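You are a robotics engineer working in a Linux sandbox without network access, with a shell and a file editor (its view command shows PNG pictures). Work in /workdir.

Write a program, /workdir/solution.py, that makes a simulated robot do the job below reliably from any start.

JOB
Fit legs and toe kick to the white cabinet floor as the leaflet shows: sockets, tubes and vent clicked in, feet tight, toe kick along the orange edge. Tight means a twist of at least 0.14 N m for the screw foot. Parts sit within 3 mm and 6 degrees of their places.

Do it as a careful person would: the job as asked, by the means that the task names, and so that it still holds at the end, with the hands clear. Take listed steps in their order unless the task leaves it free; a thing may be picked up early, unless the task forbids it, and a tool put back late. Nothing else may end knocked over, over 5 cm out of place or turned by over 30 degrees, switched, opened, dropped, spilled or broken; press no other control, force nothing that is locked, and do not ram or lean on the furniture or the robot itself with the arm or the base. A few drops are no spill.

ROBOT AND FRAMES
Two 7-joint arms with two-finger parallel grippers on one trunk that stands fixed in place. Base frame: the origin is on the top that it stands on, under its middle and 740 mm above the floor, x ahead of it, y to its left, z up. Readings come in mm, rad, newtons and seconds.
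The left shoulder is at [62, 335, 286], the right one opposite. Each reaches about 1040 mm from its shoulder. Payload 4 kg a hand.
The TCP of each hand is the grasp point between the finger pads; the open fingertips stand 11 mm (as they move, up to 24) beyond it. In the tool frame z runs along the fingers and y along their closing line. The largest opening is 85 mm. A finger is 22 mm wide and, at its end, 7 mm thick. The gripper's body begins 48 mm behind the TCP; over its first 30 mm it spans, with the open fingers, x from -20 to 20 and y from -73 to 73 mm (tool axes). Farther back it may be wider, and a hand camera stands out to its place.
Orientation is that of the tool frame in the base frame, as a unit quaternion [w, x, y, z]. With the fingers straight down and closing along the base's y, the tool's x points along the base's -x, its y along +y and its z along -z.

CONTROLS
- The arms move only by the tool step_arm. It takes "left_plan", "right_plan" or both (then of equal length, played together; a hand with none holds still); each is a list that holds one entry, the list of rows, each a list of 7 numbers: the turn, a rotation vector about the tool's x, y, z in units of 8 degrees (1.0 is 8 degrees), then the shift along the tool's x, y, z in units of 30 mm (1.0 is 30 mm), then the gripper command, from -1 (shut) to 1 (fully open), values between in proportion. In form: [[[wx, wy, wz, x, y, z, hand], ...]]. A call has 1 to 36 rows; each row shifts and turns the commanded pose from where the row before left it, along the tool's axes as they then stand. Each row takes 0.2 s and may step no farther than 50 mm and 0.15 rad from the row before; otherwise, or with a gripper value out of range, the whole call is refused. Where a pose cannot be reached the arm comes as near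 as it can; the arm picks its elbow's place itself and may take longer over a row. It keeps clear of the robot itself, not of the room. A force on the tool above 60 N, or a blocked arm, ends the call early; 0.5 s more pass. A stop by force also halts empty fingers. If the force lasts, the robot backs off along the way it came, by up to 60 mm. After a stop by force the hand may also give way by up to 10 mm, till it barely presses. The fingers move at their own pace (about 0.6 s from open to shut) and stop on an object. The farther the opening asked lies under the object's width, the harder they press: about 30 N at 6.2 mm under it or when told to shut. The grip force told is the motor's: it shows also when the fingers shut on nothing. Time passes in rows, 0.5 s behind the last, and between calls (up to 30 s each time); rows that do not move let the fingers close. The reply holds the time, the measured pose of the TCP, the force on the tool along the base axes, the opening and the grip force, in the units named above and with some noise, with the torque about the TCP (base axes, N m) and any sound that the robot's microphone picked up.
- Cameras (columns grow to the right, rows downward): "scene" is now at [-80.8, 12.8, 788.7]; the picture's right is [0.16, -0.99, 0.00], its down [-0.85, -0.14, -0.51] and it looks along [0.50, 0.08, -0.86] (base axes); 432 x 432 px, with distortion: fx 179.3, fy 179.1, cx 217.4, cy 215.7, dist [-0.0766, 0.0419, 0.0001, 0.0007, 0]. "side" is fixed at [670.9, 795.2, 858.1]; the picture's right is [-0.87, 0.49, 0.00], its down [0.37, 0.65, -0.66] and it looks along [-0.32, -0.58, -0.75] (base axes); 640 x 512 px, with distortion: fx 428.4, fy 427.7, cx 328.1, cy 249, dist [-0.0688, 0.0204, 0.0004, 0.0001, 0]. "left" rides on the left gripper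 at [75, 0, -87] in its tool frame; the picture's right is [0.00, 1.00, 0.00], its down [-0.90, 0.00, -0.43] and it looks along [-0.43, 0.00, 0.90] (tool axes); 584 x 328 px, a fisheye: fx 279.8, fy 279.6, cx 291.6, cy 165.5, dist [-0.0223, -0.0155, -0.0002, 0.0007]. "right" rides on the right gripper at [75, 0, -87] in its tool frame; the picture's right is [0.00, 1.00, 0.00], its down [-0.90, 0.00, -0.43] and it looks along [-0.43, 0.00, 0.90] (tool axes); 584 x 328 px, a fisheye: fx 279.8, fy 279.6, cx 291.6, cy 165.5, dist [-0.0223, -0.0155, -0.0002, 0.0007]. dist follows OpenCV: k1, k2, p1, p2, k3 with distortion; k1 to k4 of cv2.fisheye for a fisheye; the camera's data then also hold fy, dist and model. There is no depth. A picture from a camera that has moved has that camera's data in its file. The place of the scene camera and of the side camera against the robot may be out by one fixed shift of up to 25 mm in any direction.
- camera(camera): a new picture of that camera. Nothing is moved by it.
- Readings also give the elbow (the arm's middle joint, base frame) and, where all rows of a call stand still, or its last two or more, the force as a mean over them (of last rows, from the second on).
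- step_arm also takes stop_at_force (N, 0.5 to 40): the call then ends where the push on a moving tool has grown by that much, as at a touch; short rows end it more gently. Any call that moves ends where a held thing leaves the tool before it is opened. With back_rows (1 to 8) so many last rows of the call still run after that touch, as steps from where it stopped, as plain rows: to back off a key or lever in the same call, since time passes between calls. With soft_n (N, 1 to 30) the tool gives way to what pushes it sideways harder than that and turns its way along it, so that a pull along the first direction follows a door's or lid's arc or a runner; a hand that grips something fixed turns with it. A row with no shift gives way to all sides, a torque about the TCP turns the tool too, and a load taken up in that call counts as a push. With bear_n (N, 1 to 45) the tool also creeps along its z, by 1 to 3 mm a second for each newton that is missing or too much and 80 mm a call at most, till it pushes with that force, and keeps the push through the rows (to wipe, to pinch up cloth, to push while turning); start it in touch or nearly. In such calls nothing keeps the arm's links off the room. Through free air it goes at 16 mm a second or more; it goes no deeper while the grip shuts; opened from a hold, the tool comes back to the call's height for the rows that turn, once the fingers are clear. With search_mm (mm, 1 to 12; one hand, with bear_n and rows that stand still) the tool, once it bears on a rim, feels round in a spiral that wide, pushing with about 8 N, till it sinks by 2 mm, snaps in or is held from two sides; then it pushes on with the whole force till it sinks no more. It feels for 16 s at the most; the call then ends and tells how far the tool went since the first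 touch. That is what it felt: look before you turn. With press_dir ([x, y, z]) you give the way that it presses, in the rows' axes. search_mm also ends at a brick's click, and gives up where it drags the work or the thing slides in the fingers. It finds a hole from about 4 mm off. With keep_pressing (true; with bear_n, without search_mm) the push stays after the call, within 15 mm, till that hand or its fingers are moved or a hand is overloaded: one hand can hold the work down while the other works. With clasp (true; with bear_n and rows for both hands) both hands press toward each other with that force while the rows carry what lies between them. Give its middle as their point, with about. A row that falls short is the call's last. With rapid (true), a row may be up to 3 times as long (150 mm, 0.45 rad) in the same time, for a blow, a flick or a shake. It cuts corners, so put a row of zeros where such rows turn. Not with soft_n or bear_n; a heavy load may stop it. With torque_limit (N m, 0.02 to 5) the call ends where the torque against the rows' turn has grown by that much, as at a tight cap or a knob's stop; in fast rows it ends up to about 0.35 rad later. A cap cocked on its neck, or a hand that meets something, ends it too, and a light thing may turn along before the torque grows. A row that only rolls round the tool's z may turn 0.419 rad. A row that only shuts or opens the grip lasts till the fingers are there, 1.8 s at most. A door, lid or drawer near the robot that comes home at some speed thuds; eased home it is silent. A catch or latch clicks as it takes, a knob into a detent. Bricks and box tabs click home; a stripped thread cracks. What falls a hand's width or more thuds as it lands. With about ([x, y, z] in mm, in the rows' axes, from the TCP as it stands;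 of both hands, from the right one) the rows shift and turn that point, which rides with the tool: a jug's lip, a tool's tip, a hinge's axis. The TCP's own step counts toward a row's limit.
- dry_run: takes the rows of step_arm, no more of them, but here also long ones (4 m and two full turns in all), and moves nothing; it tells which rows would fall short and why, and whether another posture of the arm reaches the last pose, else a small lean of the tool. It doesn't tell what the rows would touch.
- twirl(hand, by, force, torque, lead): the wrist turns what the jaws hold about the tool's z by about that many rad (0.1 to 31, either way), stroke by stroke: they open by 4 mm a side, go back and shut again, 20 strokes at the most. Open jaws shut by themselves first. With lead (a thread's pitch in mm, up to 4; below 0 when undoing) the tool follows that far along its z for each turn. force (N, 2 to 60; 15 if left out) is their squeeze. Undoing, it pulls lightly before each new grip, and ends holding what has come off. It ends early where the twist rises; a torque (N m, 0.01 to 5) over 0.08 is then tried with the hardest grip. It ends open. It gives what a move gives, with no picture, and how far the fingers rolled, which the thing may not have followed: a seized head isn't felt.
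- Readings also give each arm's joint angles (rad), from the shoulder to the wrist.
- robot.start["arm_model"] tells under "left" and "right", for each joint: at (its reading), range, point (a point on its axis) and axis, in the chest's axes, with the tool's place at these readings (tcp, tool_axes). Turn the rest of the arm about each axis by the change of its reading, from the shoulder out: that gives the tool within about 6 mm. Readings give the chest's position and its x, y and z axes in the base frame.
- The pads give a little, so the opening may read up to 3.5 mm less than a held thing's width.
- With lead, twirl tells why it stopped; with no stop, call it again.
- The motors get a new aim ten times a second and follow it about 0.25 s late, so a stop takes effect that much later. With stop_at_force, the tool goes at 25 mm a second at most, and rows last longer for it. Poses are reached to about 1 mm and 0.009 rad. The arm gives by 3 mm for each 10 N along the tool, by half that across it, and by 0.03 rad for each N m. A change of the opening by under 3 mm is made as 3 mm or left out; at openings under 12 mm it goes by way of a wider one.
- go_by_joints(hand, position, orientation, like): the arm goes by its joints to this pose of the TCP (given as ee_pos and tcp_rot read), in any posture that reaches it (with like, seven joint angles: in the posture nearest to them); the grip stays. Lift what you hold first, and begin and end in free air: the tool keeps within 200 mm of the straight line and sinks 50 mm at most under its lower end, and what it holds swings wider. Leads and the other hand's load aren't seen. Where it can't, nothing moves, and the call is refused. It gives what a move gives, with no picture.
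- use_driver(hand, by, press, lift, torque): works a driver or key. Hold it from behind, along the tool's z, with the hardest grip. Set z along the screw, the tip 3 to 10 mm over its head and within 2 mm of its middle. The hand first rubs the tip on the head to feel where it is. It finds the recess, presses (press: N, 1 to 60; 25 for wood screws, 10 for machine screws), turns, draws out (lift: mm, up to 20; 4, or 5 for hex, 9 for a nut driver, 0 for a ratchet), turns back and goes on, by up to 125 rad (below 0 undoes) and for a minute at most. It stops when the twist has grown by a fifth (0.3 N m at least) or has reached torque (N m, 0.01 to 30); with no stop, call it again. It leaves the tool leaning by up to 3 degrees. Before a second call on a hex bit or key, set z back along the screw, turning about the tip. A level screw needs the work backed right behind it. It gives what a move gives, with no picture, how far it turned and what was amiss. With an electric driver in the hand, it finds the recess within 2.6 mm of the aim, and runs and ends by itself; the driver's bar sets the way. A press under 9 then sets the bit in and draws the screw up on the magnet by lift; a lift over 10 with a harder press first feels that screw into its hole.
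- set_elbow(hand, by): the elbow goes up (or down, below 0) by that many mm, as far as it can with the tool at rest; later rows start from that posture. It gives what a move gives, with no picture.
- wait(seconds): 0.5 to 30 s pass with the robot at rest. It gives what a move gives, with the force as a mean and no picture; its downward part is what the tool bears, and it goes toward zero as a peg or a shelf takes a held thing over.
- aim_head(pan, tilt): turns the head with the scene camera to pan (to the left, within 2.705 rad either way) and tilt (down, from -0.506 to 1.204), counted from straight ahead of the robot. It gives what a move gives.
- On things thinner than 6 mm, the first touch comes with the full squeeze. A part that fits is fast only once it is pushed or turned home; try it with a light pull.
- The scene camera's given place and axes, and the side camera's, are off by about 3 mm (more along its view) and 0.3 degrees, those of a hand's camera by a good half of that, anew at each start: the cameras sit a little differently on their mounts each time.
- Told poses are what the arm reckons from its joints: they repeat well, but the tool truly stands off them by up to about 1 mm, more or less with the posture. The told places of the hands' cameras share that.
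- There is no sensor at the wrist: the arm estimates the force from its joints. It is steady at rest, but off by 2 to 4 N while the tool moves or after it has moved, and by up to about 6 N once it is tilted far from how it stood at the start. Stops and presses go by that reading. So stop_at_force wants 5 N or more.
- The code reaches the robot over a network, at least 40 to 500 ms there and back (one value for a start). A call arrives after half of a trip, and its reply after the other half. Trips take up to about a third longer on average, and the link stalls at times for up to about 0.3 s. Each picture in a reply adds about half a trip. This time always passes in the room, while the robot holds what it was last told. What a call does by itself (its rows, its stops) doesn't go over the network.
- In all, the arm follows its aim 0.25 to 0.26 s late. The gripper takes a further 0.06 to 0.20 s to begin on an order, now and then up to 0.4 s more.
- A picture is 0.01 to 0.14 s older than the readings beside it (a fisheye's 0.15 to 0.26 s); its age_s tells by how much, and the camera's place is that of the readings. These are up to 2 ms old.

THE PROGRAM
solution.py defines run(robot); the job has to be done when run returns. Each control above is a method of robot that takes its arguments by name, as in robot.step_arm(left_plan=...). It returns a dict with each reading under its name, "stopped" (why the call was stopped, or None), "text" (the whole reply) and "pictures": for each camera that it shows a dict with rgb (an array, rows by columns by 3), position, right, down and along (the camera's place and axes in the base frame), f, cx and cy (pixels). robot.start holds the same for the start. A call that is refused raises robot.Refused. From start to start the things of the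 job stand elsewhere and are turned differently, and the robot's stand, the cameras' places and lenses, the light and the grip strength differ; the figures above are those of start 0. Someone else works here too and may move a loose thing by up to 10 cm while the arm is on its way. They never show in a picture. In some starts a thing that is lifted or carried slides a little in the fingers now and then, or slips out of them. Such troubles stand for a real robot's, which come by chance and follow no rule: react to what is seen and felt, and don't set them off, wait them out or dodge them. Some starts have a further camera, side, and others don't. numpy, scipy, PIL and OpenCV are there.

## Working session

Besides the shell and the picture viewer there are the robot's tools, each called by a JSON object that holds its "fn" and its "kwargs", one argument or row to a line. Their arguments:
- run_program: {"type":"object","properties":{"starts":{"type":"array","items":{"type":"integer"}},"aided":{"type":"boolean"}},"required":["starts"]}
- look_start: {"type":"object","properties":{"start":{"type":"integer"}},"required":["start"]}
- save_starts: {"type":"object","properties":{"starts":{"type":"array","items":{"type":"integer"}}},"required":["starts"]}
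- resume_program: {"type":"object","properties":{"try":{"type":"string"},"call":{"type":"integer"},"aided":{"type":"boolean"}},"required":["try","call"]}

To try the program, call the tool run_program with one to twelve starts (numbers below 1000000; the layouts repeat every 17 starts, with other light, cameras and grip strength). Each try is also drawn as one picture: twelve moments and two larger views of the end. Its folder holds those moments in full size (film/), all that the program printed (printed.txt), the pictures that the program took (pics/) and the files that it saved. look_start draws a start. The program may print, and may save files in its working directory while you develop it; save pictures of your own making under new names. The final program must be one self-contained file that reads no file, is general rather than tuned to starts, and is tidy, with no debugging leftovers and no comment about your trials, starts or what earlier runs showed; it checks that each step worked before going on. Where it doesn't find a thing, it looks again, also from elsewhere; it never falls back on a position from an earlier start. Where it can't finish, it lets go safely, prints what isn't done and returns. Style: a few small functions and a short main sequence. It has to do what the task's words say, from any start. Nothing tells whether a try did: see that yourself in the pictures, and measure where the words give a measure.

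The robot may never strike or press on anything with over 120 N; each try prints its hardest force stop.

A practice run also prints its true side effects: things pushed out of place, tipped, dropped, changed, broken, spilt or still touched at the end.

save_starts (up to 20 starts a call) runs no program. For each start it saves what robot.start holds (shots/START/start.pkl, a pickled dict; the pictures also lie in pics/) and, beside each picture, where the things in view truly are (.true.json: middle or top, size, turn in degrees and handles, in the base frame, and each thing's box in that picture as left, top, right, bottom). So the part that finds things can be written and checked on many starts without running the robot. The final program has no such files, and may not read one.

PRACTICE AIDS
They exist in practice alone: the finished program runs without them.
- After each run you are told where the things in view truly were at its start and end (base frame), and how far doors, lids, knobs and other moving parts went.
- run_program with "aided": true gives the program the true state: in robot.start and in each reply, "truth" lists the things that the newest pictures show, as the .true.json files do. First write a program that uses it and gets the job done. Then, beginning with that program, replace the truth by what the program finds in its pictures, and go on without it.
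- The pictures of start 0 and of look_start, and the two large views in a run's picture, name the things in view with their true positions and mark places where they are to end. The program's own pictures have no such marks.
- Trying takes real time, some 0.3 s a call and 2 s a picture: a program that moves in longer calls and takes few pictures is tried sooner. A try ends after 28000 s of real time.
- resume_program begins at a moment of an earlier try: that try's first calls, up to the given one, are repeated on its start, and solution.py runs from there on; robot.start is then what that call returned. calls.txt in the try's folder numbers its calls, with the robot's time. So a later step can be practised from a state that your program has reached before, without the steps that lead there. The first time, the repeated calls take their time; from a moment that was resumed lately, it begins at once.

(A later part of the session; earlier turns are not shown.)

```bash
cd /workdir; cat src/e_find.py src/f_plan.py
```

```text
# ---------------------------------------------------------------- finding things

PIXEL = 3.0
EVIDENCE = {0: (1, -0.6, -1.5), HOLLOW: (-1, 1, -1), DARK: (-1, 1, -1), LIGHT: (-1, -0.3, 1), METAL: (-1, 0.3, 1),
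            WHITE: (-1, -1, 1)}   # what ground, dark and light say for a shade; 0 is the margin round a part


def level_points(cells, z):
    return np.concatenate([cells, (z + 0 * cells[..., 0])[..., None]], -1)


@lru_cache(None)
def stencil(kind, rest, yaw):
    """The part as seen from above: for each layer of height, what each cell says for it."""
    pose = frame(yaw=yaw) @ kind.rests[rest]
    reach = np.ceil(abs(apply(pose, kind.points)[:, :2]).max(0) / PIXEL) + 4
    cells = level_points(PIXEL * lattice(*(np.arange(-n, n + 1) for n in reach)), 0)
    eye = apply(inv(pose), np.array([[0, 0, 1e5]]))[0]
    depth, shades = kind.cast(eye, unit(apply(inv(pose), cells) - eye))
    heights = np.where(shades, 1e5 - depth, -1).astype(np.float32)
    margin = np.where(cv2.dilate(heights, disc(1)) < 0, cv2.dilate(heights, disc(3)), -1)
    heights = np.where(shades, heights, margin)
    shades[shades == HOLLOW] = DARK if kind is not PANEL else WHITE
    weights = np.zeros(shades.shape + (3,), np.float32)
    for shade in np.unique(shades):
        group = (shades == shade) & (heights >= 0)
        weights[group] = np.array(EVIDENCE[shade]) / group.sum() / len(np.unique(shades))
    layers = 8 * np.round(heights / 8)
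    return {z: weights * (layers == z)[..., None] for z in np.unique(layers[heights >= 0])}


def best_views(views, thing, count=3):
    """The views that show the thing largest, from above and with the least in the way."""
    def merit(view):
        sight = view.eye - thing.middle
        shown = sample(view.free, view.project(apply(thing.pose, thing.kind.points[::7]))[None]).mean()
        return shown ** 2 * sight[2] ** 2 / norm(sight) ** 4
    merits = np.array([merit(view) for view in views])
    return [views[i] for i in np.argsort(-merits)[:count] if merits[i] > 0.15 * merits.max()]


def support_under(panel, points):
    """The height of the table or the cabinet floor under the points."""
    if panel is None:
        return np.zeros(points.shape[:-1])
    return PANEL_TOP * (abs((points[..., :2] - panel[:2, 3]) @ panel[:2, :2]) < (113, 180)).all(-1)


class Search:
    """A search for parts in a stretch of the table, in the views laid over each other at several heights."""

    def __init__(self, views, panel, low=(-100, -790), high=(760, 790)):
        self.views, self.layers = views, {}
        self.cells = lattice(*(np.arange(a, b, PIXEL) for a, b in zip(low, high)))
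        self.support = support_under(panel, self.cells)

    def layer(self, z):
        if z not in self.layers:
            points, total = level_points(self.cells, self.support + z), 1e-4
            for view in self.views:
                distance = norm(view.eye - points, axis=-1)
                weight = ((view.eye[2] - points[..., 2]) / distance) ** 6 * (400 / distance) ** 2
                total = total + weight[..., None] * sample(view.classes, view.project(points))
            self.layers[z] = (total[..., :3] / (total[..., 3:] + 0.02)).astype(np.float32)
        return self.layers[z]

    def scores(self, kind, rest, yaw):
        total = 0
        for z, weights in stencil(kind, rest, yaw).items():
            rows, columns = np.array(weights.shape[:2]) // 2
            layer = cv2.copyMakeBorder(self.layer(z), rows, rows, columns, columns, cv2.BORDER_CONSTANT)
            total = total + cv2.matchTemplate(layer, weights, cv2.TM_CCORR)
        return total

    def find(self, kind, count, barred=False, doubt=0.0):
        """Likely places of the part as (merit, thing), up to count for each resting pose.

        barred: cells to leave out. doubt: what an unusual resting pose loses in merit; None leaves those out.
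        """
        size, found = np.ptp(kind.points, axis=0).max(), []
        for rest, (_, _, unusual) in enumerate(kind.leans):
            if unusual and doubt is None:
                continue
            yaws = kind.yaws(kind.rests[rest], 5 if size > 100 else 15)
            scores = np.array([self.scores(kind, rest, yaw) for yaw in yaws])
            best = np.where(barred, -1, scores.max(0))
            for _ in range(count):
                cell = np.unravel_index(best.argmax(), best.shape)
                if best[cell] < 0.12:
                    break
                pose = frame(*self.cells[cell], self.support[cell], yaws[scores[:, cell[0], cell[1]].argmax()])
                thing = Thing(kind, pose @ kind.rests[rest])
                views = best_views(self.views, thing)
                for spread in ((5, 5, 2) if size > 200 else (3, 3, 7), (1.5, 1.5, 1.5)):
                    thing.pose, share = fit_resting(views, thing, spread)
                found.append((best[cell] + share - (doubt if unusual else 0), thing)); thing.sc=best[cell],share,_
                best[norm(self.cells - self.cells[cell], axis=-1) < 28] = -1
        return sorted(found, key=lambda entry: -entry[0])


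def footprint(thing, cells, margin):
    """Which cells of an even grid lie under the thing, or within the margin of it."""
    size = cells[1, 0, 0] - cells[0, 0, 0]
    mask = np.zeros(cells.shape[:2], np.uint8)
    corners = np.round((apply(thing.pose, thing.kind.points)[:, :2] - cells[0, 0]) / size).astype(np.int32)
    cv2.fillConvexPoly(mask, cv2.convexHull(corners[:, ::-1].copy()), 1)
    return cv2.dilate(mask, disc(margin / size)) > 0


def disc(radius):
    return cv2.getStructuringElement(cv2.MORPH_ELLIPSE, (2 * round(radius) + 1,) * 2)


def overlap(a, b):
    """Whether two things cannot both be where they are thought to be."""
    def depth(one, two):
        points = apply(inv(two.pose) @ one.pose, np.vstack([one.kind.middle, one.kind.points]))
        return (np.ptp(two.kind.points, axis=0) / 2 - abs(points - two.kind.middle)).min(1).max()
    return norm(a.middle - b.middle) < 220 and max(depth(a, b), depth(b, a)) > 7


def alike(a, b):
    return a.kind is b.kind and norm(a.middle - b.middle) < 8 and abs(a.pose[2, 2] - b.pose[2, 2]) < 0.2


def orange_side_first(views, panel):
    """The cabinet floor's pose, turned so that the orange edge lies toward its -x."""
    def orange(x):
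        edge = apply(panel, lattice([x - 2, x, x + 2], np.arange(-70, 71, 10), [9, PANEL_TOP]).reshape(1, -1, 3))
        return sum((sample(view.warmth * view.free, view.project(edge)) > 0.8).sum() for view in views)
    return panel if orange(-113) >= orange(113) else panel @ frame(yaw=180)


def bare_cells(views, panel):
    """Which cells of the relief some view shows as bare table or cabinet floor."""
    cells = Relief.cells()
    points = level_points(cells, support_under(panel, cells) + 2)
    bare = np.zeros(Relief.SHAPE, bool)
    for view in views:
        steep = unit(view.eye - points)[..., 2] > 0.6
        bare |= steep & (sample(view.classes[..., 0].copy(), view.project(points)) > 0.6)
    return bare


def table_and_leaflet(bare):
    """The cells of the table, and those under the leaflet: the one wide thing on it that is not the cabinet floor."""
    def filled(mask):
        count, labels, stats, _ = cv2.connectedComponentsWithStats(mask)
        if count < 2:
            return mask > 0
        largest = cv2.findNonZero((labels == 1 + stats[1:, cv2.CC_STAT_AREA].argmax()).astype(np.uint8))
        return cv2.fillConvexPoly(np.zeros_like(mask), cv2.convexHull(largest), 1) > 0

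    table = filled(cv2.morphologyEx(bare.astype(np.uint8), cv2.MORPH_OPEN, disc(3)))
    hidden = (table & ~bare).astype(np.uint8)
    return table, filled(cv2.morphologyEx(hidden, cv2.MORPH_OPEN, np.ones((45, 130), np.uint8)))


# ---------------------------------------------------------------- choosing grasps

HOVER = 70.0


def opening_for(width):
    return min(85.0, width + 10)


def hover_over(tools):
    """The poses from which the tool comes down, with the part staying between the pads."""
    across = tools[..., :3, 1]
    hovers = tools.copy()
    hovers[..., :3, 3] += HOVER * unit(np.array([0, 0, 1]) - across * across[..., 2:])
    return hovers


def postures_for(arm, tools, relief, neighbour):
    """For each tool pose, a posture at the hover from which the arm can come down, and its cost (inf if none)."""
    postures, costs = np.zeros((len(tools), 7)), np.full(len(tools), np.inf)
    for swivel in (0.0, 0.7, -0.7, 1.3, -1.3):
        todo = np.flatnonzero(np.isinf(costs) & (norm(tools[:, :3, 3] - 310 * tools[:, :3, 2] - arm.shoulder, axis=1) < 735))
        if not len(todo):
            break
        low, good = arm.reach(tools[todo], swivel)
        if not good.any():
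            continue
        todo, low = todo[good], low[good]
        high, good = arm.follow(hover_over(tools[todo]), low, 4)
        good &= abs(high - low).max(1) < 0.9
        good &= np.minimum(link_room(arm, low, relief, neighbour), link_room(arm, high, relief, neighbour)) > 0
        room = np.minimum(*(np.minimum(q - arm.limits[:, 0], arm.limits[:, 1] - q).min(1) for q in (low, high)))
        strain = 0.3 * abs(swivel) + 3 * np.maximum(0.3 - room, 0) + 2 * np.maximum(0.6 - low[:, 3], 0)
        postures[todo[good]], costs[todo[good]] = high[good], strain[good]
    return postures, costs


def tool_costs(tools, widths, relief, least=0.8):
    """What speaks against these tool poses round a resting part: leaning and tight room; inf if they don't fit."""
    costs = np.full(len(tools), np.inf)
    lean, roll = np.arccos(np.clip(-tools[:, 2, 2], -1, 1)), abs(tools[:, 2, 1])
    for width in np.unique(widths):
        todo = np.flatnonzero((widths == width) & (lean < 1.35) & (roll < 0.52))
        cloud = np.vstack([gripper_points(opening_for(width))] + [tip.skin(8) for tip in finger_solids(width + 4)[::3]])
        for points in (cloud[::9], cloud):
            todo = todo[relief.clearance(tools[todo], points) > least]
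        todo = todo[relief.clearance(hover_over(tools[todo]), cloud[::3]) > 10]
        roomy = gripper_points(opening_for(width), 6.0)
        roomy = roomy[roomy[:, 2] < tip_reach(width) - 12]
        tight = relief.clearance(tools[todo], roomy) < 0
        costs[todo] = 0.8 * lean[todo] ** 2 + 2 * roll[todo] + 0.6 * tight
    return costs


Options = namedtuple("Options", "costs tools postures")     # each by pose, grasp and spin


def options(kind, poses, relief, arms, grasp=None):
    """For each hand: what it costs to hold the part at each pose by each grasp, at each spin about its axis.

    arms: for each hand, its arm and the skeleton of the other one. grasp: the only one to consider, with some leniency.
    """
    holds, widths = kind.grasps[:2] if grasp is None else (grasp.hold[None], np.array([grasp.width]))
    spins = np.array([frame(yaw=yaw) for yaw in np.arange(0, 360, 360 / (kind.symmetry or 24))])
    tools = np.array(poses)[:, None, None] @ spins @ holds[:, None]
    flat = tools.reshape(-1, 4, 4)
    common = tool_costs(flat, np.broadcast_to(widths[:, None], tools.shape[:3]).ravel(), relief, -2 if grasp else 0.8)
    fitting, found = np.isfinite(common), {}
    for hand, (arm, neighbour) in arms.items():
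        costs, postures = common.copy(), np.zeros((len(flat), 7))
        postures[fitting], strain = postures_for(arm, flat[fitting], relief, neighbour)
        costs[fitting] += strain
        found[hand] = Options(costs.reshape(tools.shape[:3]), tools, postures.reshape(*tools.shape[:3], 7))
    return found


def may_fit_with(kind, holds, widths):
    """Which grasps will do for fitting the part, not just for moving it."""
    upright = -holds[:, 2, 2]
    if kind is SOCKET:      # the camera has to see the pegs
        sight = unit(apply(holds, np.array([[75.0, 0, -87]]))[:, 0])
        return (widths < 45) & (upright > 0.6) & (sight[:, 2] < 0.8)
    if kind is FOOT:        # the wrist has to turn it
        return upright > 0.995
    if kind is VENT:
        return (widths < 20) & (abs(holds[:, 1, 3]) < 12) & (upright > 0.85)
    return upright > {TUBE: 0.45, CLIP: 0.8, BOARD: 0.9}[kind]
```

```bash
cd /workdir; cat src/g_place.py
```

```text
# ---------------------------------------------------------------- the workplace

CAMERA = frame(75, 0, -87, pitch=-25.4)     # about where a hand's camera sits in the tool frame; it looks along z
COUNTS = {BOARD: 1, SOCKET: 4, CLIP: 2, TUBE: 4, FOOT: 4, VENT: 1}
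SURVEY = {"left": [(570, 170), (330, 170), (90, 170), (90, 510), (330, 510), (570, 510)],
          "right": [(90, -510), (330, -510), (570, -510), (570, -170), (330, -170), (90, -170)]}


class Workplace:
    """What is known of the table, and the moves that keep clear of all that is on it."""

    def __init__(self, controls):
        self.robot = Robot(controls)
        self.corrections = {hand: np.eye(4) for hand in HANDS}
        self.panel = None
        self.loose = []
        self.doubted = []       # parts that were not there at a closer look, or could not be grasped
        self.fitted = []        # (kind, pose in the cabinet floor's frame)
        cells = Relief.cells()
        self.fixed = np.where((abs(cells[..., 1]) < 30) & (cells[..., 0] < 22), 900, 0).astype(np.float32)
        for arm in self.robot.arms.values():
            self.fixed[norm(cells - arm.points[0, :2], axis=-1) < 49] = arm.shoulder[2] + 55
        self.fixed = Relief(self.fixed, [Thing(Kind("mast", MAST[:2], []), np.eye(4))]).heights
        self.clutter = np.full(Relief.SHAPE, 110, np.float32)      # heights to reckon with until the table is seen
        self.leaflet = np.where(cells[..., 0] > 470, 295, 0).astype(np.float32)
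        self.parks = {hand: arm.reach(frame(*arm.shoulder[:2] * [3, 1.8], 340, pitch=180)[None])[0][0]
                      for hand, arm in self.robot.arms.items()}

    def fitted_things(self):
        return [Thing(kind, self.panel @ pose) for kind, pose in self.fitted]

    def relief(self, without=None, floor=0):
        things = [] if self.panel is None else [Thing(PANEL, self.panel), *self.fitted_things(), *self.loose]
        heights = np.max([self.fixed, self.clutter, self.leaflet], axis=0).clip(floor)
        return Relief(heights, [thing for thing in things if thing is not without])

    def arms(self, hands=HANDS):
        """Each arm, with the skeleton of the other one when that is parked."""
        arms = self.robot.arms
        return {hand: (arms[hand], arms[other(hand)].skeleton(self.parks[other(hand)])) for hand in hands}

    def cloud(self, hand):
        """Points round the gripper, in the tool frame."""
        return gripper_points(round(self.robot.width(hand)), 6.0)

    def travel(self, hand, posture):
        """Take the hand to the posture along a free path."""
        robot = self.robot
        path = Paths(robot.arms[hand], robot.angles(hand), posture, self.relief(floor=45), self.cloud(hand),
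                     robot.skeleton(other(hand))).shortest()
        if path is None:
            raise Trouble("no free way for the arm")
        for waypoint in path:
            stopped = robot.swing(hand, waypoint)
            if stopped:
                raise Trouble(f"the arm stopped on its way: {stopped}")

    def raise_hands(self):
        for hand in HANDS:
            self.robot.nudge(hand, z=max(0, 350 - self.robot.pose(hand)[2, 3]), stride=40)

    def park(self, hand):
        posture = np.r_[self.parks[hand][:6], np.clip(self.robot.angles(hand)[6], -2.8, 2.8)]
        arm = self.robot.arms[hand]
        if norm(arm.spine(posture) - arm.spine(self.robot.angles(hand)), axis=1).max() > 60:
            self.travel(hand, posture)

    def look(self, hand):
        robot = self.robot
        robot.call("wait", seconds=0.5)
        robot.call("camera", camera=hand)
        view = View(robot.reading["pictures"][hand], hand, robot_clouds(robot), self.panel)
        view.pose = view.pose @ self.corrections[hand]
        return view

    def look_from(self, hand, tools, penalties=0.0):
        """A view from the nearest of these tool poses that the hand can take, or None."""
        robot, relief = self.robot, self.relief()
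        arm = robot.arms[hand]
        postures, good = arm.reach(tools)
        good &= link_room(arm, postures, relief, robot.skeleton(other(hand))) > 0
        good &= relief.clearance(tools, self.cloud(hand)) > 15
        if not good.any():
            return None
        self.travel(hand, postures[np.where(good, abs(postures - robot.angles(hand)).max(1) + penalties, np.inf).argmin()])
        return self.look(hand)

    def look_down(self, hand, x, y, height):
        """A view of the table from straight above, with the picture's long side across it if possible."""
        yaws, tilts, rises = lattice(np.arange(0, 360, 20), (8, -8), (0, 35, 70)).reshape(-1, 3).T
        tools = np.array([frame(x, y, height + rise, yaw, 180 + tilt) @ inv(CAMERA)
                          for yaw, tilt, rise in zip(yaws, tilts, rises)])
        return self.look_from(hand, tools, 2 * abs(np.sin(np.radians(yaws))) + (tilts < 0) + rises / 30)

    def survey(self):
        """Look over the whole table and take stock of the cabinet floor, the loose parts and all else."""
        views = []
        for hand in HANDS:
            self.park(other(hand))
            views += filter(None, [self.look_down(hand, x, y, 470) for x, y in SURVEY[hand]])
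        if self.panel is None:
            found = Search(views, None).find(PANEL, 3)
            if not found or found[0][0] < 0.9:
                raise Trouble("the cabinet floor was not found")
            self.panel = orange_side_first(views, found[0][1].pose)
            self.take_stock(views)
            self.calibrate_cameras(views)
        else:
            self.take_stock(views)

    def take_stock(self, views):
        for view in views:
            view.lay_panel(self.panel)
        bare, cells = bare_cells(views, self.panel), Relief.cells()
        table, leaflet = table_and_leaflet(bare | footprint(Thing(PANEL, self.panel), cells, 12))
        search = Search(views, self.panel)
        barred = sample((leaflet | ~table).astype(np.float32), (search.cells - Relief.CORNER)[..., ::-1] / Relief.CELL) > 0
        wanted = {kind: count - [k for k, _ in self.fitted].count(kind) for kind, count in COUNTS.items()}
        found = [entry for kind, count in wanted.items() if count
                 for entry in search.find(kind, count + 2, barred, 0.25 if self.loose else None)]
        self.loose = []
        for merit, thing in self.ranked(found):
            if merit > 0.7 and wanted[thing.kind] and self.has_room(thing):
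                wanted[thing.kind] -= 1
                self.loose.append(thing)
        for thing in [Thing(PANEL, self.panel), *self.loose]:
            bare |= footprint(thing, cells, 10) & (thing.kind is not BOARD)     # the toe kick's stand stays
        self.clutter = 29 * cv2.morphologyEx((~bare).astype(np.float32), cv2.MORPH_OPEN, disc(3))
        slope = np.minimum(10 + 1.85 * Relief.CELL * np.cumsum(leaflet, axis=0), 300) * leaflet
        self.leaflet = slope.astype(np.float32)

    def ranked(self, found):
        """The finds as (merit, thing), best first, with less merit for each time that the like was doubted."""
        doubts = [sum(alike(thing, doubted) for doubted in self.doubted) for _, thing in found]
        return sorted(((merit - 0.2 * doubt, thing) for (merit, thing), doubt in zip(found, doubts)), key=lambda entry: -entry[0])

    def has_room(self, thing):
        return not any(overlap(thing, known) for known in self.loose + self.fitted_things())

    def calibrate_cameras(self, far_views):
        """Correct the told poses of both cameras by close views of the cabinet floor from opposite sides."""
        views = []
        for hand in reversed(HANDS):
            self.park(other(hand))
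            for heading in (0, 180):
                turns, rises = lattice((0, -20, 20), (0, 40, 80)).reshape(-1, 2).T
                tools = np.array([self.panel @ frame(0, 0, 130 + rise, heading + turn, 180)
                                  for turn, rise in zip(turns, rises)])
                views += filter(None, [self.look_from(hand, tools, abs(turns) / 20 + rises / 20)])
        views += best_views(far_views, Thing(PANEL, self.panel), 4)
        self.panel, self.corrections = calibrate(views, self.panel)

    def assembly(self):
        """The cabinet floor with what is fitted to it, as one thing."""
        solids = PANEL.solids + [solid.moved(pose) for kind, pose in self.fitted for solid in kind.solids]
        return Thing(Kind("cabinet floor", solids, []), self.panel)

    def follow_panel(self, view):
        """Correct the cabinet floor's pose by this view; returns how far it has moved."""
        before = self.panel
        fits = [fit_resting([view], self.assembly(), spread) for spread in ((1.5, 1.5, 0.5), (8, 8, 3))]
        pose, share = fits[fits[1][1] > fits[0][1] + 0.08]
        self.panel = pose if share > 0.35 else self.seek_panel(view.hand)
        return norm(apply(self.panel, PANEL_FACE) - apply(before, PANEL_FACE), axis=1).max()

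    def seek_panel(self, hand):
        """Look for the cabinet floor from high above, after it has been moved."""
        view = self.look_down(hand, *self.panel[:2, 3], 470)
        if view is None:
            raise Trouble("the cabinet floor is not where it was")
        assembly, shifts = self.assembly().kind, lattice(*2 * [np.arange(-100, 101, 25)], [0]).reshape(-1, 3)
        fits = [fit_resting([view], Thing(assembly, shifted(self.panel, *shift)), (10, 10, 6)) for shift in shifts]
        return max(fits, key=lambda entry: entry[1])[0]

    def find_near(self, views, kind, place):
        """Note a part of this kind that the views show near the place and that is not known yet, if there is one."""
        search = Search(views, self.panel, place[:2] - 200, place[:2] + 200)
        barred = Relief(self.leaflet, []).height(search.cells) > 0
        for merit, thing in self.ranked(search.find(kind, 6, barred, 0.1)):
            if merit > 0.85 and self.has_room(thing):
                thing.sure = any(alike(thing, doubted) for doubted in self.doubted)
                self.loose.append(thing)
                return True
        return False

    def seek(self, hand, kind, place):
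        """Look for a part that has gone from the place: first round about it, then everywhere."""
        views = [self.look_down(hand, *place[:2] + (0, side), 340) for side in (-60, 60)]
        if not (any(views) and self.find_near(list(filter(None, views)), kind, place)):
            self.survey()

    def missing(self, view):
        """The loose parts near the camera in whose place the view shows bare ground."""
        def gone(thing):
            classes = sample(view.classes, view.project(apply(thing.pose, thing.kind.points))[None])[0].mean(0)
            return norm(thing.middle - view.eye) < 330 and classes[3] > 0.6 and classes[0] > 0.7 * classes[3]
        return list(filter(gone, self.loose))
```

```bash
cd /workdir; cat src/h_job.py
```

```text
# ---------------------------------------------------------------- the job

Grasp = namedtuple("Grasp", "cost thing hand hold width posture may_fit turn_seen", defaults=[False])
SEATS = {SOCKET: 7.0, CLIP: 18.0, TUBE: 24.5, FOOT: 71.3, BOARD: 21.7, VENT: 71.7}     # the height of each when fitted
DEPTHS = {SOCKET: 11.0, CLIP: 8.5, TUBE: 19.5, FOOT: 28.2, BOARD: 24.3, VENT: 38.0}    # and that of its seat's rim above it
PITCH, THREAD, TIGHT = 3.0, 18.5, 0.22      # a foot's lead in mm, its turn to the stop in rad, and the twist in N m


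class Fitter(Workplace):
    """Carries the parts to their places, setting them down in between where one grasp will not do."""

    def __init__(self, controls):
        super().__init__(controls)
        self.grasp = None       # by which a part is held
        self.hand = HANDS[0]    # the one at work
        self.examined = None    # the vent, once it is known which way up it is
        self.aim = np.eye(4)    # the tool pose last gone for
        self.handle = None      # how the part fitted last was held, and the arm's posture over it
        self.shunned = []       # tool poses that have brought trouble

    def cloud(self, hand):
        """Points round the gripper and on what it holds, in the tool frame."""
        if self.grasp is None or hand != self.hand:
            return super().cloud(hand)
        return np.vstack([super().cloud(hand), apply(inv(self.grasp.hold), self.grasp.thing.kind.points[::3])])

    def free_places(self, kind):
        if kind is CLIP:
            places = [frame(x, y, SEATS[kind], 180) for x, y in LEGS if x < 0]
        elif kind is BOARD:
            places = [frame(-98, 0, SEATS[kind])]
        elif kind is VENT:
            places = [frame(*dict(self.fitted).get(BOARD, np.eye(4))[:2, 3], SEATS[kind])]
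        else:
            places = [frame(x, y, SEATS[kind]) for x, y in LEGS]
        return [place for place in places
                if not any(k is kind and norm((pose - place)[:2, 3]) < 10 for k, pose in self.fitted)]

    def stopovers(self, kind, relief):
        """Resting poses on free ground within reach of both arms, and what speaks against each."""
        cells = Relief.cells()
        reach = np.array([norm(cells - arm.shoulder[:2], axis=-1) for arm in self.robot.arms.values()])
        ground = (relief.heights == support_under(self.panel, cells)) & (relief.heights == 0)
        room = Relief.CELL * cv2.distanceTransform(ground.astype(np.uint8), cv2.DIST_L2, 5)
        room[(reach.min(0) < 260) | (reach.max(0) > 680)] = 0
        size, spots = norm(kind.points - kind.middle, axis=1).max(), []
        if relief.height(level_points(self.panel[:2, 3] + (size + 10) * np.array(SIGNS + [(0, 0)]), 0)).max() <= PANEL_TOP:
            spots.append((*self.panel[:2, 3], PANEL_TOP))
        while len(spots) < 2 and room.max() > size + 25:
            spot = cells[np.unravel_index(room.argmax(), room.shape)]
            spots.append((*spot, 0))
            room[norm(cells - spot, axis=-1) < 150] = 0
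        ways = [(frame(*spot, yaw) @ rest, 0.8 * unusual) for spot in spots
                for rest, (_, _, unusual) in zip(kind.rests, kind.leans) for yaw in kind.yaws(rest, 45)]
        return [pose for pose, _ in ways], np.array([cost for _, cost in ways])

    def outlook(self, kind, relief, with_stopovers):
        """Poses to take the part to, the cost that is left from each, and that left from each grasp of each hand."""
        places = [self.panel @ place for place in self.free_places(kind)]
        stops, drawbacks = self.stopovers(kind, relief) if with_stopovers else ([], np.zeros(0))
        holds, widths, grasp_costs = kind.grasps
        costs = {hand: found.costs.min(2) for hand, found in options(kind, places + stops, relief, self.arms()).items()}
        for table in costs.values():
            table[:len(places), ~may_fit_with(kind, holds, widths)] = np.inf
        left = np.r_[np.zeros(len(places)), np.full(len(stops), np.inf)]
        for _ in range(4):
            onward = {hand: grasp_costs + (table + left[:, None]).min(0) for hand, table in costs.items()}
            again = np.min([(costs[hand] + onward[hand]).min(1) for hand in HANDS], axis=0)
            left[len(places):] = 1.8 + drawbacks + again[len(places):]
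        return places + stops, left, onward

    def efforts(self, found, hand):
        """The costs of these options, with the way to them and the trouble that they have brought."""
        costs = found.costs + 0.08 * abs(found.postures - self.robot.angles(hand)).max(-1) + 0.4 * (hand != self.hand)
        for tool in self.shunned:
            costs += 1.5 * (abs((found.tools - tool)[..., :3, :] / [0.3, 0.3, 0.3, 10]).max((-1, -2)) < 1)
        return costs

    def go_over(self, tool, posture):
        self.aim = tool
        self.travel(self.hand, posture)
        return self.look(self.hand)

    def best_grasp(self, thing, with_stopovers):
        relief, kind = self.relief(thing), thing.kind
        onward, grasps = self.outlook(kind, relief, with_stopovers)[2], []
        holds, widths, _ = kind.grasps
        for hand, found in options(kind, [thing.pose], relief, self.arms()).items():
            costs = self.efforts(found, hand)[0] + onward[hand][:, None]
            i, spin = np.unravel_index(costs.argmin(), costs.shape)
            grasps.append(Grasp(costs[i, spin], thing, hand, inv(thing.pose) @ found.tools[0, i, spin], widths[i],
                                found.postures[0, i, spin], may_fit_with(kind, holds, widths)[i]))
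        return min(grasps, key=lambda grasp: grasp.cost)

    def choose(self, kind):
        """The best grasp on any loose part of this kind."""
        things = [thing for thing in self.loose if thing.kind is kind]
        for with_stopovers in (False, True):
            best = min((self.best_grasp(thing, with_stopovers) for thing in things), key=lambda grasp: grasp.cost)
            if best.cost < (np.inf if with_stopovers else 3.0):
                return best
        self.doubted += things
        self.loose = [thing for thing in self.loose if thing not in things]
        raise Trouble(f"no way to grasp a {kind.name}")

    def approach(self, kind):
        """Go over a loose part and look again. Returns the grasp, or None if the look calls for another plan."""
        if not any(thing.kind is kind for thing in self.loose):
            return self.survey()
        grasp = self.choose(kind)
        thing, self.hand = grasp.thing, grasp.hand
        self.park(other(self.hand))
        self.robot.grip(self.hand, opening_for(grasp.width))
        if kind is VENT and thing is not self.examined and abs(thing.pose[2, 0]) > 0.9:
            return self.examine(thing)
        planned = thing.pose
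        if not self.confirm(self.go_over(planned @ grasp.hold, grasp.posture), thing):
            return None
        change = inv(planned) @ thing.pose
        cost = tool_costs((thing.pose @ grasp.hold)[None], np.array([grasp.width]), self.relief(thing), -1)[0]
        return grasp if norm(change[:3, 3]) < 10 and norm(turn_of(change)) < 0.2 and cost < np.inf else None

    def confirm(self, view, thing):
        """Correct the thing's pose by this close view. If it or a part near it has gone, seek that and return False."""
        self.clutter[bare_cells([view], self.panel)] = 0
        pose, share = fit_resting([view], thing, (1.5, 1.5, 3) if thing.sure else (3, 3, 5))
        lost = self.missing(view)
        if share > (0.25 if thing.sure else 0.5):
            thing.pose, lost = pose, [part for part in lost if part is not thing or share < 0.5]
        else:
            lost.insert(0, thing)
        for part in lost[:1]:
            self.loose.remove(part)
            self.doubted.append(part)
            self.seek(view.hand, part.kind, part.middle)
        return not lost

    def examine(self, vent):
        """Look at a flat vent from one end to see which way up it is."""
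        level = frame(*vent.middle, yaw=np.degrees(np.arctan2(vent.pose[1, 1], vent.pose[0, 1])))
        ends, leans, rises = lattice((0, 180), (15, 0, 30), (75, 105)).reshape(-1, 3).T
        tools = np.array([level @ frame(yaw=end) @ frame(-50, 0, rise, pitch=180 - lean)
                          for end, lean, rise in zip(ends, leans, rises)])
        view = self.look_from(self.hand, tools, abs(leans - 15) / 10 + rises / 20)
        if view is None or self.confirm(view, vent):
            self.examined = vent
            if view and not chamfer_is_down(view, vent.pose):
                vent.pose = vent.pose @ frame(z=38, roll=180)

    def pick(self, kind):
        """Take a loose part and lift it."""
        grasp = self.approach(kind)
        if grasp is None:
            return
        robot, hand, tool = self.robot, self.hand, grasp.thing.pose @ grasp.hold
        robot.reach(hand, tool, 5, 12)
        miss = inv(tool) @ robot.pose(hand)
        if norm(miss[:3, 3]) < 3:
            robot.grip(hand, 0)
        if abs(robot.width(hand) - grasp.width) > 4:
            grasp.thing.sure = False
            self.let_go(grasp.width)
            raise Trouble(f"the fingers did not get hold of the {kind.name}")
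        self.loose.remove(grasp.thing)
        miss = inv(tool) @ robot.pose(hand)     # the pads centre and square the part along their closing line
        self.grasp = grasp._replace(hold=grasp.hold @ frame(miss[0, 3], 0, miss[2, 3], pitch=np.degrees(turn_of(miss)[1])))
        robot.move(hand, hover_over(robot.pose(hand)), 6)
        self.check_held()
        self.look_in_hand()

    def check_held(self):
        if self.robot.width(self.hand) < self.grasp.width - 6:
            raise Trouble(f"the {self.grasp.thing.kind.name} has slipped out")

    def look_in_hand(self):
        """Correct the hold by a look at the part."""
        kind, view = self.grasp.thing.kind, self.look(self.hand).close_up()
        spread = (0.5, 0.5, 0.2, 0.2, 2 if kind is CLIP else 0.01)
        self.grasp = self.grasp._replace(hold=fit_held(view, kind, self.robot.pose(self.hand), self.grasp.hold, spread))
        if kind is SOCKET:
            self.follow_pegs(view)

    def follow_pegs(self, view):
        """Correct the held socket's turn by the view, going halfway if it is near to the known one; returns that."""
        turn = peg_turn(view, self.robot.pose(self.hand), self.grasp.hold)
        near = abs(turn) < 6 and self.grasp.turn_seen
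        self.grasp = self.grasp._replace(hold=frame(yaw=-turn / (1 + near)) @ self.grasp.hold, turn_seen=True)
        return near

    def destination(self):
        """Where to take the held part: its pose there, the arm's posture over it, and whether that is its place."""
        grasp, relief = self.grasp, self.relief()
        kind, count = grasp.thing.kind, len(self.free_places(grasp.thing.kind))
        for with_stopovers in (False, True)[not grasp.may_fit:]:
            poses, left, _ = self.outlook(kind, relief, with_stopovers)
            found = options(kind, poses, relief, self.arms([self.hand]), grasp)[self.hand]
            costs = self.efforts(found, self.hand)[:, 0] + left[:, None]
            costs[:count] += 0 if grasp.may_fit else np.inf
            if kind is SOCKET:
                costs[:count, np.arange(24) % 6 > 0] = np.inf
            i, spin = np.unravel_index(costs.argmin(), costs.shape)
            if np.isfinite(costs[i, spin]):
                return found.tools[i, 0, spin] @ inv(grasp.hold), found.postures[i, 0, spin], i < count
        raise Trouble(f"no place to take the {kind.name} to")

    def put(self):
        """Take the held part to its place and fit it, or set it down for a better grasp."""
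        robot, hand, kind = self.robot, self.hand, self.grasp.thing.kind
        pose, posture, final = self.destination()
        view = self.go_over(pose @ self.grasp.hold, posture)
        self.check_held()
        if not final:
            if not robot.reach(hand, shifted(pose @ self.grasp.hold, z=15), 5, 8):
                robot.reach(hand, shifted(pose @ self.grasp.hold, z=-1), 2, 6)
            self.check_held()
            self.grasp.thing.pose, self.grasp.thing.sure = pose, True
            self.loose.append(self.grasp.thing)
            return self.let_go(self.grasp.width)
        place = inv(self.panel) @ pose
        if kind is SOCKET and not self.follow_pegs(view.close_up()):
            return
        view.hide(apply(self.held_pose(), kind.points))
        if self.follow_panel(view) > 10:
            return
        self.grasp = self.grasp._replace(may_fit=kind is BOARD)     # after a failure a small part is taken anew
        seat = {CLIP: self.slip_on, FOOT: self.screw_in, BOARD: self.slip_on}.get(kind, self.snap_in)
        seat(self.panel @ place, DEPTHS[kind])
        self.fitted.append((kind, min(self.free_places(kind), key=lambda free: norm((free - place)[:2, 3]))))
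        self.handle = inv(self.fitted[-1][1]) @ place @ self.grasp.hold, posture
        self.let_go(self.grasp.width)

    def held_pose(self):
        return self.robot.pose(self.hand) @ inv(self.grasp.hold)

    def gap(self, pose):
        """How far the held part is above this pose."""
        return self.held_pose()[2, 3] - pose[2, 3]

    def lower_into(self, pose, depth):
        """Lower the held part into its seat, feeling round about if it lands on the rim."""
        robot, hand = self.robot, self.hand
        goal = pose @ self.grasp.hold
        if not robot.reach(hand, shifted(goal, z=depth + 3), 5, 9):
            robot.reach(hand, shifted(goal, z=-2), 2, 9)
        for least, options in ((3, {}), (0.7 * depth, {"search_mm": 3})):
            self.check_held()
            if self.gap(pose) > least:
                robot.press(hand, 12, **options)

    def snap_in(self, pose, depth):
        """Push the held part home till it clicks; between two attempts it may settle in the opened fingers."""
        robot, hand, clicks = self.robot, self.hand, self.robot.clicks
        self.lower_into(pose, depth)
        for force in (22, 32, 0, 22, 36):
            if robot.clicks > clicks:
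                return
            if force:
                robot.press(hand, force)
            elif self.gap(pose) < 0.65 * depth:
                robot.grip(hand, self.grasp.width + 6)
                robot.grip(hand, 0)
                self.check_held()
            else:
                break
        if robot.clicks == clicks:
            raise Trouble(f"the {self.grasp.thing.kind.name} did not click")

    def slip_on(self, pose, depth):
        """Lower the held part to the bottom of a seat that it only rests in."""
        self.lower_into(pose, depth)
        if self.gap(pose) > 0.6 * depth:
            raise Trouble(f"the {self.grasp.thing.kind.name} does not go all the way down")

    def screw_in(self, pose, depth):
        """Put the held foot into its tube and turn it till it is tight."""
        self.lower_into(pose, depth)
        if self.gap(pose) > 0.7 * depth:
            raise Trouble("the foot does not go into its tube")
        rolled = 0
        for _ in range(4):
            stopped = self.robot.call("twirl", hand=self.hand, by=24, force=20, torque=TIGHT, lead=PITCH)
            rolled += self.robot.reading["fingers rolled"]
            if stopped and "rose" in stopped and rolled > 0.75 * THREAD:
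                return
        self.let_go(self.grasp.width)
        raise Defeat("a foot does not get tight")

    def measure_board(self):
        """Look at the fitted toe kick from above and note where it is; returns how far it is off the middle."""
        view = self.look_down(self.hand, *apply(self.panel, np.array([[-75.0, 0, 0]]))[0, :2], 340)
        if view is None:
            raise Trouble("the toe kick cannot be looked at")
        self.follow_panel(view)
        board = dict(self.fitted)[BOARD]
        (x, y), _, _ = fit([view], BOARD, lambda _, values: self.panel @ shifted(board, *values), (0.5, 3))
        self.shift_board(x, y)
        return board[1, 3] + y

    def shift_board(self, x, y):
        self.fitted = [(kind, shifted(pose, x, y) if kind in (BOARD, VENT) else pose) for kind, pose in self.fitted]

    def centre_board(self):
        """Slide the toe kick along its clips till it is in the middle, holding it as it or the vent was last held."""
        robot, hand, (hold, posture) = self.robot, self.hand, self.handle
        for limit in (1.5, 1.8, 2.0, 2.2, 2.5):
            offset = self.measure_board()
            if abs(offset) < limit:
                return
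            self.travel(hand, posture)
            if not robot.reach(hand, self.panel @ self.fitted[-1][1] @ hold, 5, 10):
                robot.grip(hand, 0)
                robot.nudge(hand, *-offset * self.panel[:2, 1], stride=1, stop_at_force=12)
                self.shift_board(0, -offset)
            self.let_go(12)
        raise Trouble("the toe kick does not stay in the middle")

    def let_go(self, width):
        robot, hand = self.robot, self.hand
        robot.grip(hand, opening_for(width))
        self.grasp = None
        robot.move(hand, hover_over(robot.pose(hand)), 10)

    def recover(self):
        """After a trouble: get the hand into free air, and look for the part if it has been dropped."""
        robot, hand = self.robot, self.hand
        room = self.relief().clearance(robot.pose(hand)[None], self.cloud(hand))[0]
        if room < 30:
            robot.nudge(hand, z=min(40 - room, 90), stride=5)
        if self.grasp and robot.width(hand) < self.grasp.width - 6:
            kind, self.grasp = self.grasp.thing.kind, None
            robot.grip(hand, 60)
            self.seek(hand, kind, robot.pose(hand)[:3, 3])

    def fit_all(self, kind):
        for _ in range(12 + 8 * COUNTS[kind]):
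            if not self.free_places(kind):
                return
            try:
                self.put() if self.grasp else self.pick(kind)
            except Trouble as trouble:
                print(f"Trying again: {trouble}.")
                self.shunned.append(self.aim)
                self.recover()
        raise Defeat(f"a {kind.name} could not be fitted")

    def withdraw(self):
        """Set down what is still held, and take both hands away."""
        if self.grasp:
            self.grasp = self.grasp._replace(may_fit=False)
            with suppress(Trouble):
                self.put()
        if self.grasp:
            self.robot.nudge(self.hand, z=-self.robot.pose(self.hand)[2, 3], stride=5, stop_at_force=6)
            self.let_go(self.grasp.width)
        for hand in HANDS:
            with suppress(Trouble):
                self.park(hand)


def run(robot):
    fitter = Fitter(robot)
    try:
        fitter.raise_hands()
        fitter.survey()
        for kind in (SOCKET, CLIP, TUBE, FOOT, BOARD, VENT):
            fitter.fit_all(kind)
            if kind in (BOARD, VENT):
                fitter.centre_board()
        print("All parts are fitted.")
    except (Trouble, Defeat) as trouble:
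        left = [f"{kind.name} x{len(fitter.free_places(kind))}" for kind in COUNTS if fitter.free_places(kind)]
        print(f"Not finished: {trouble}. Not fitted: {', '.join(left) or 'nothing'}.")
    fitter.withdraw()
```

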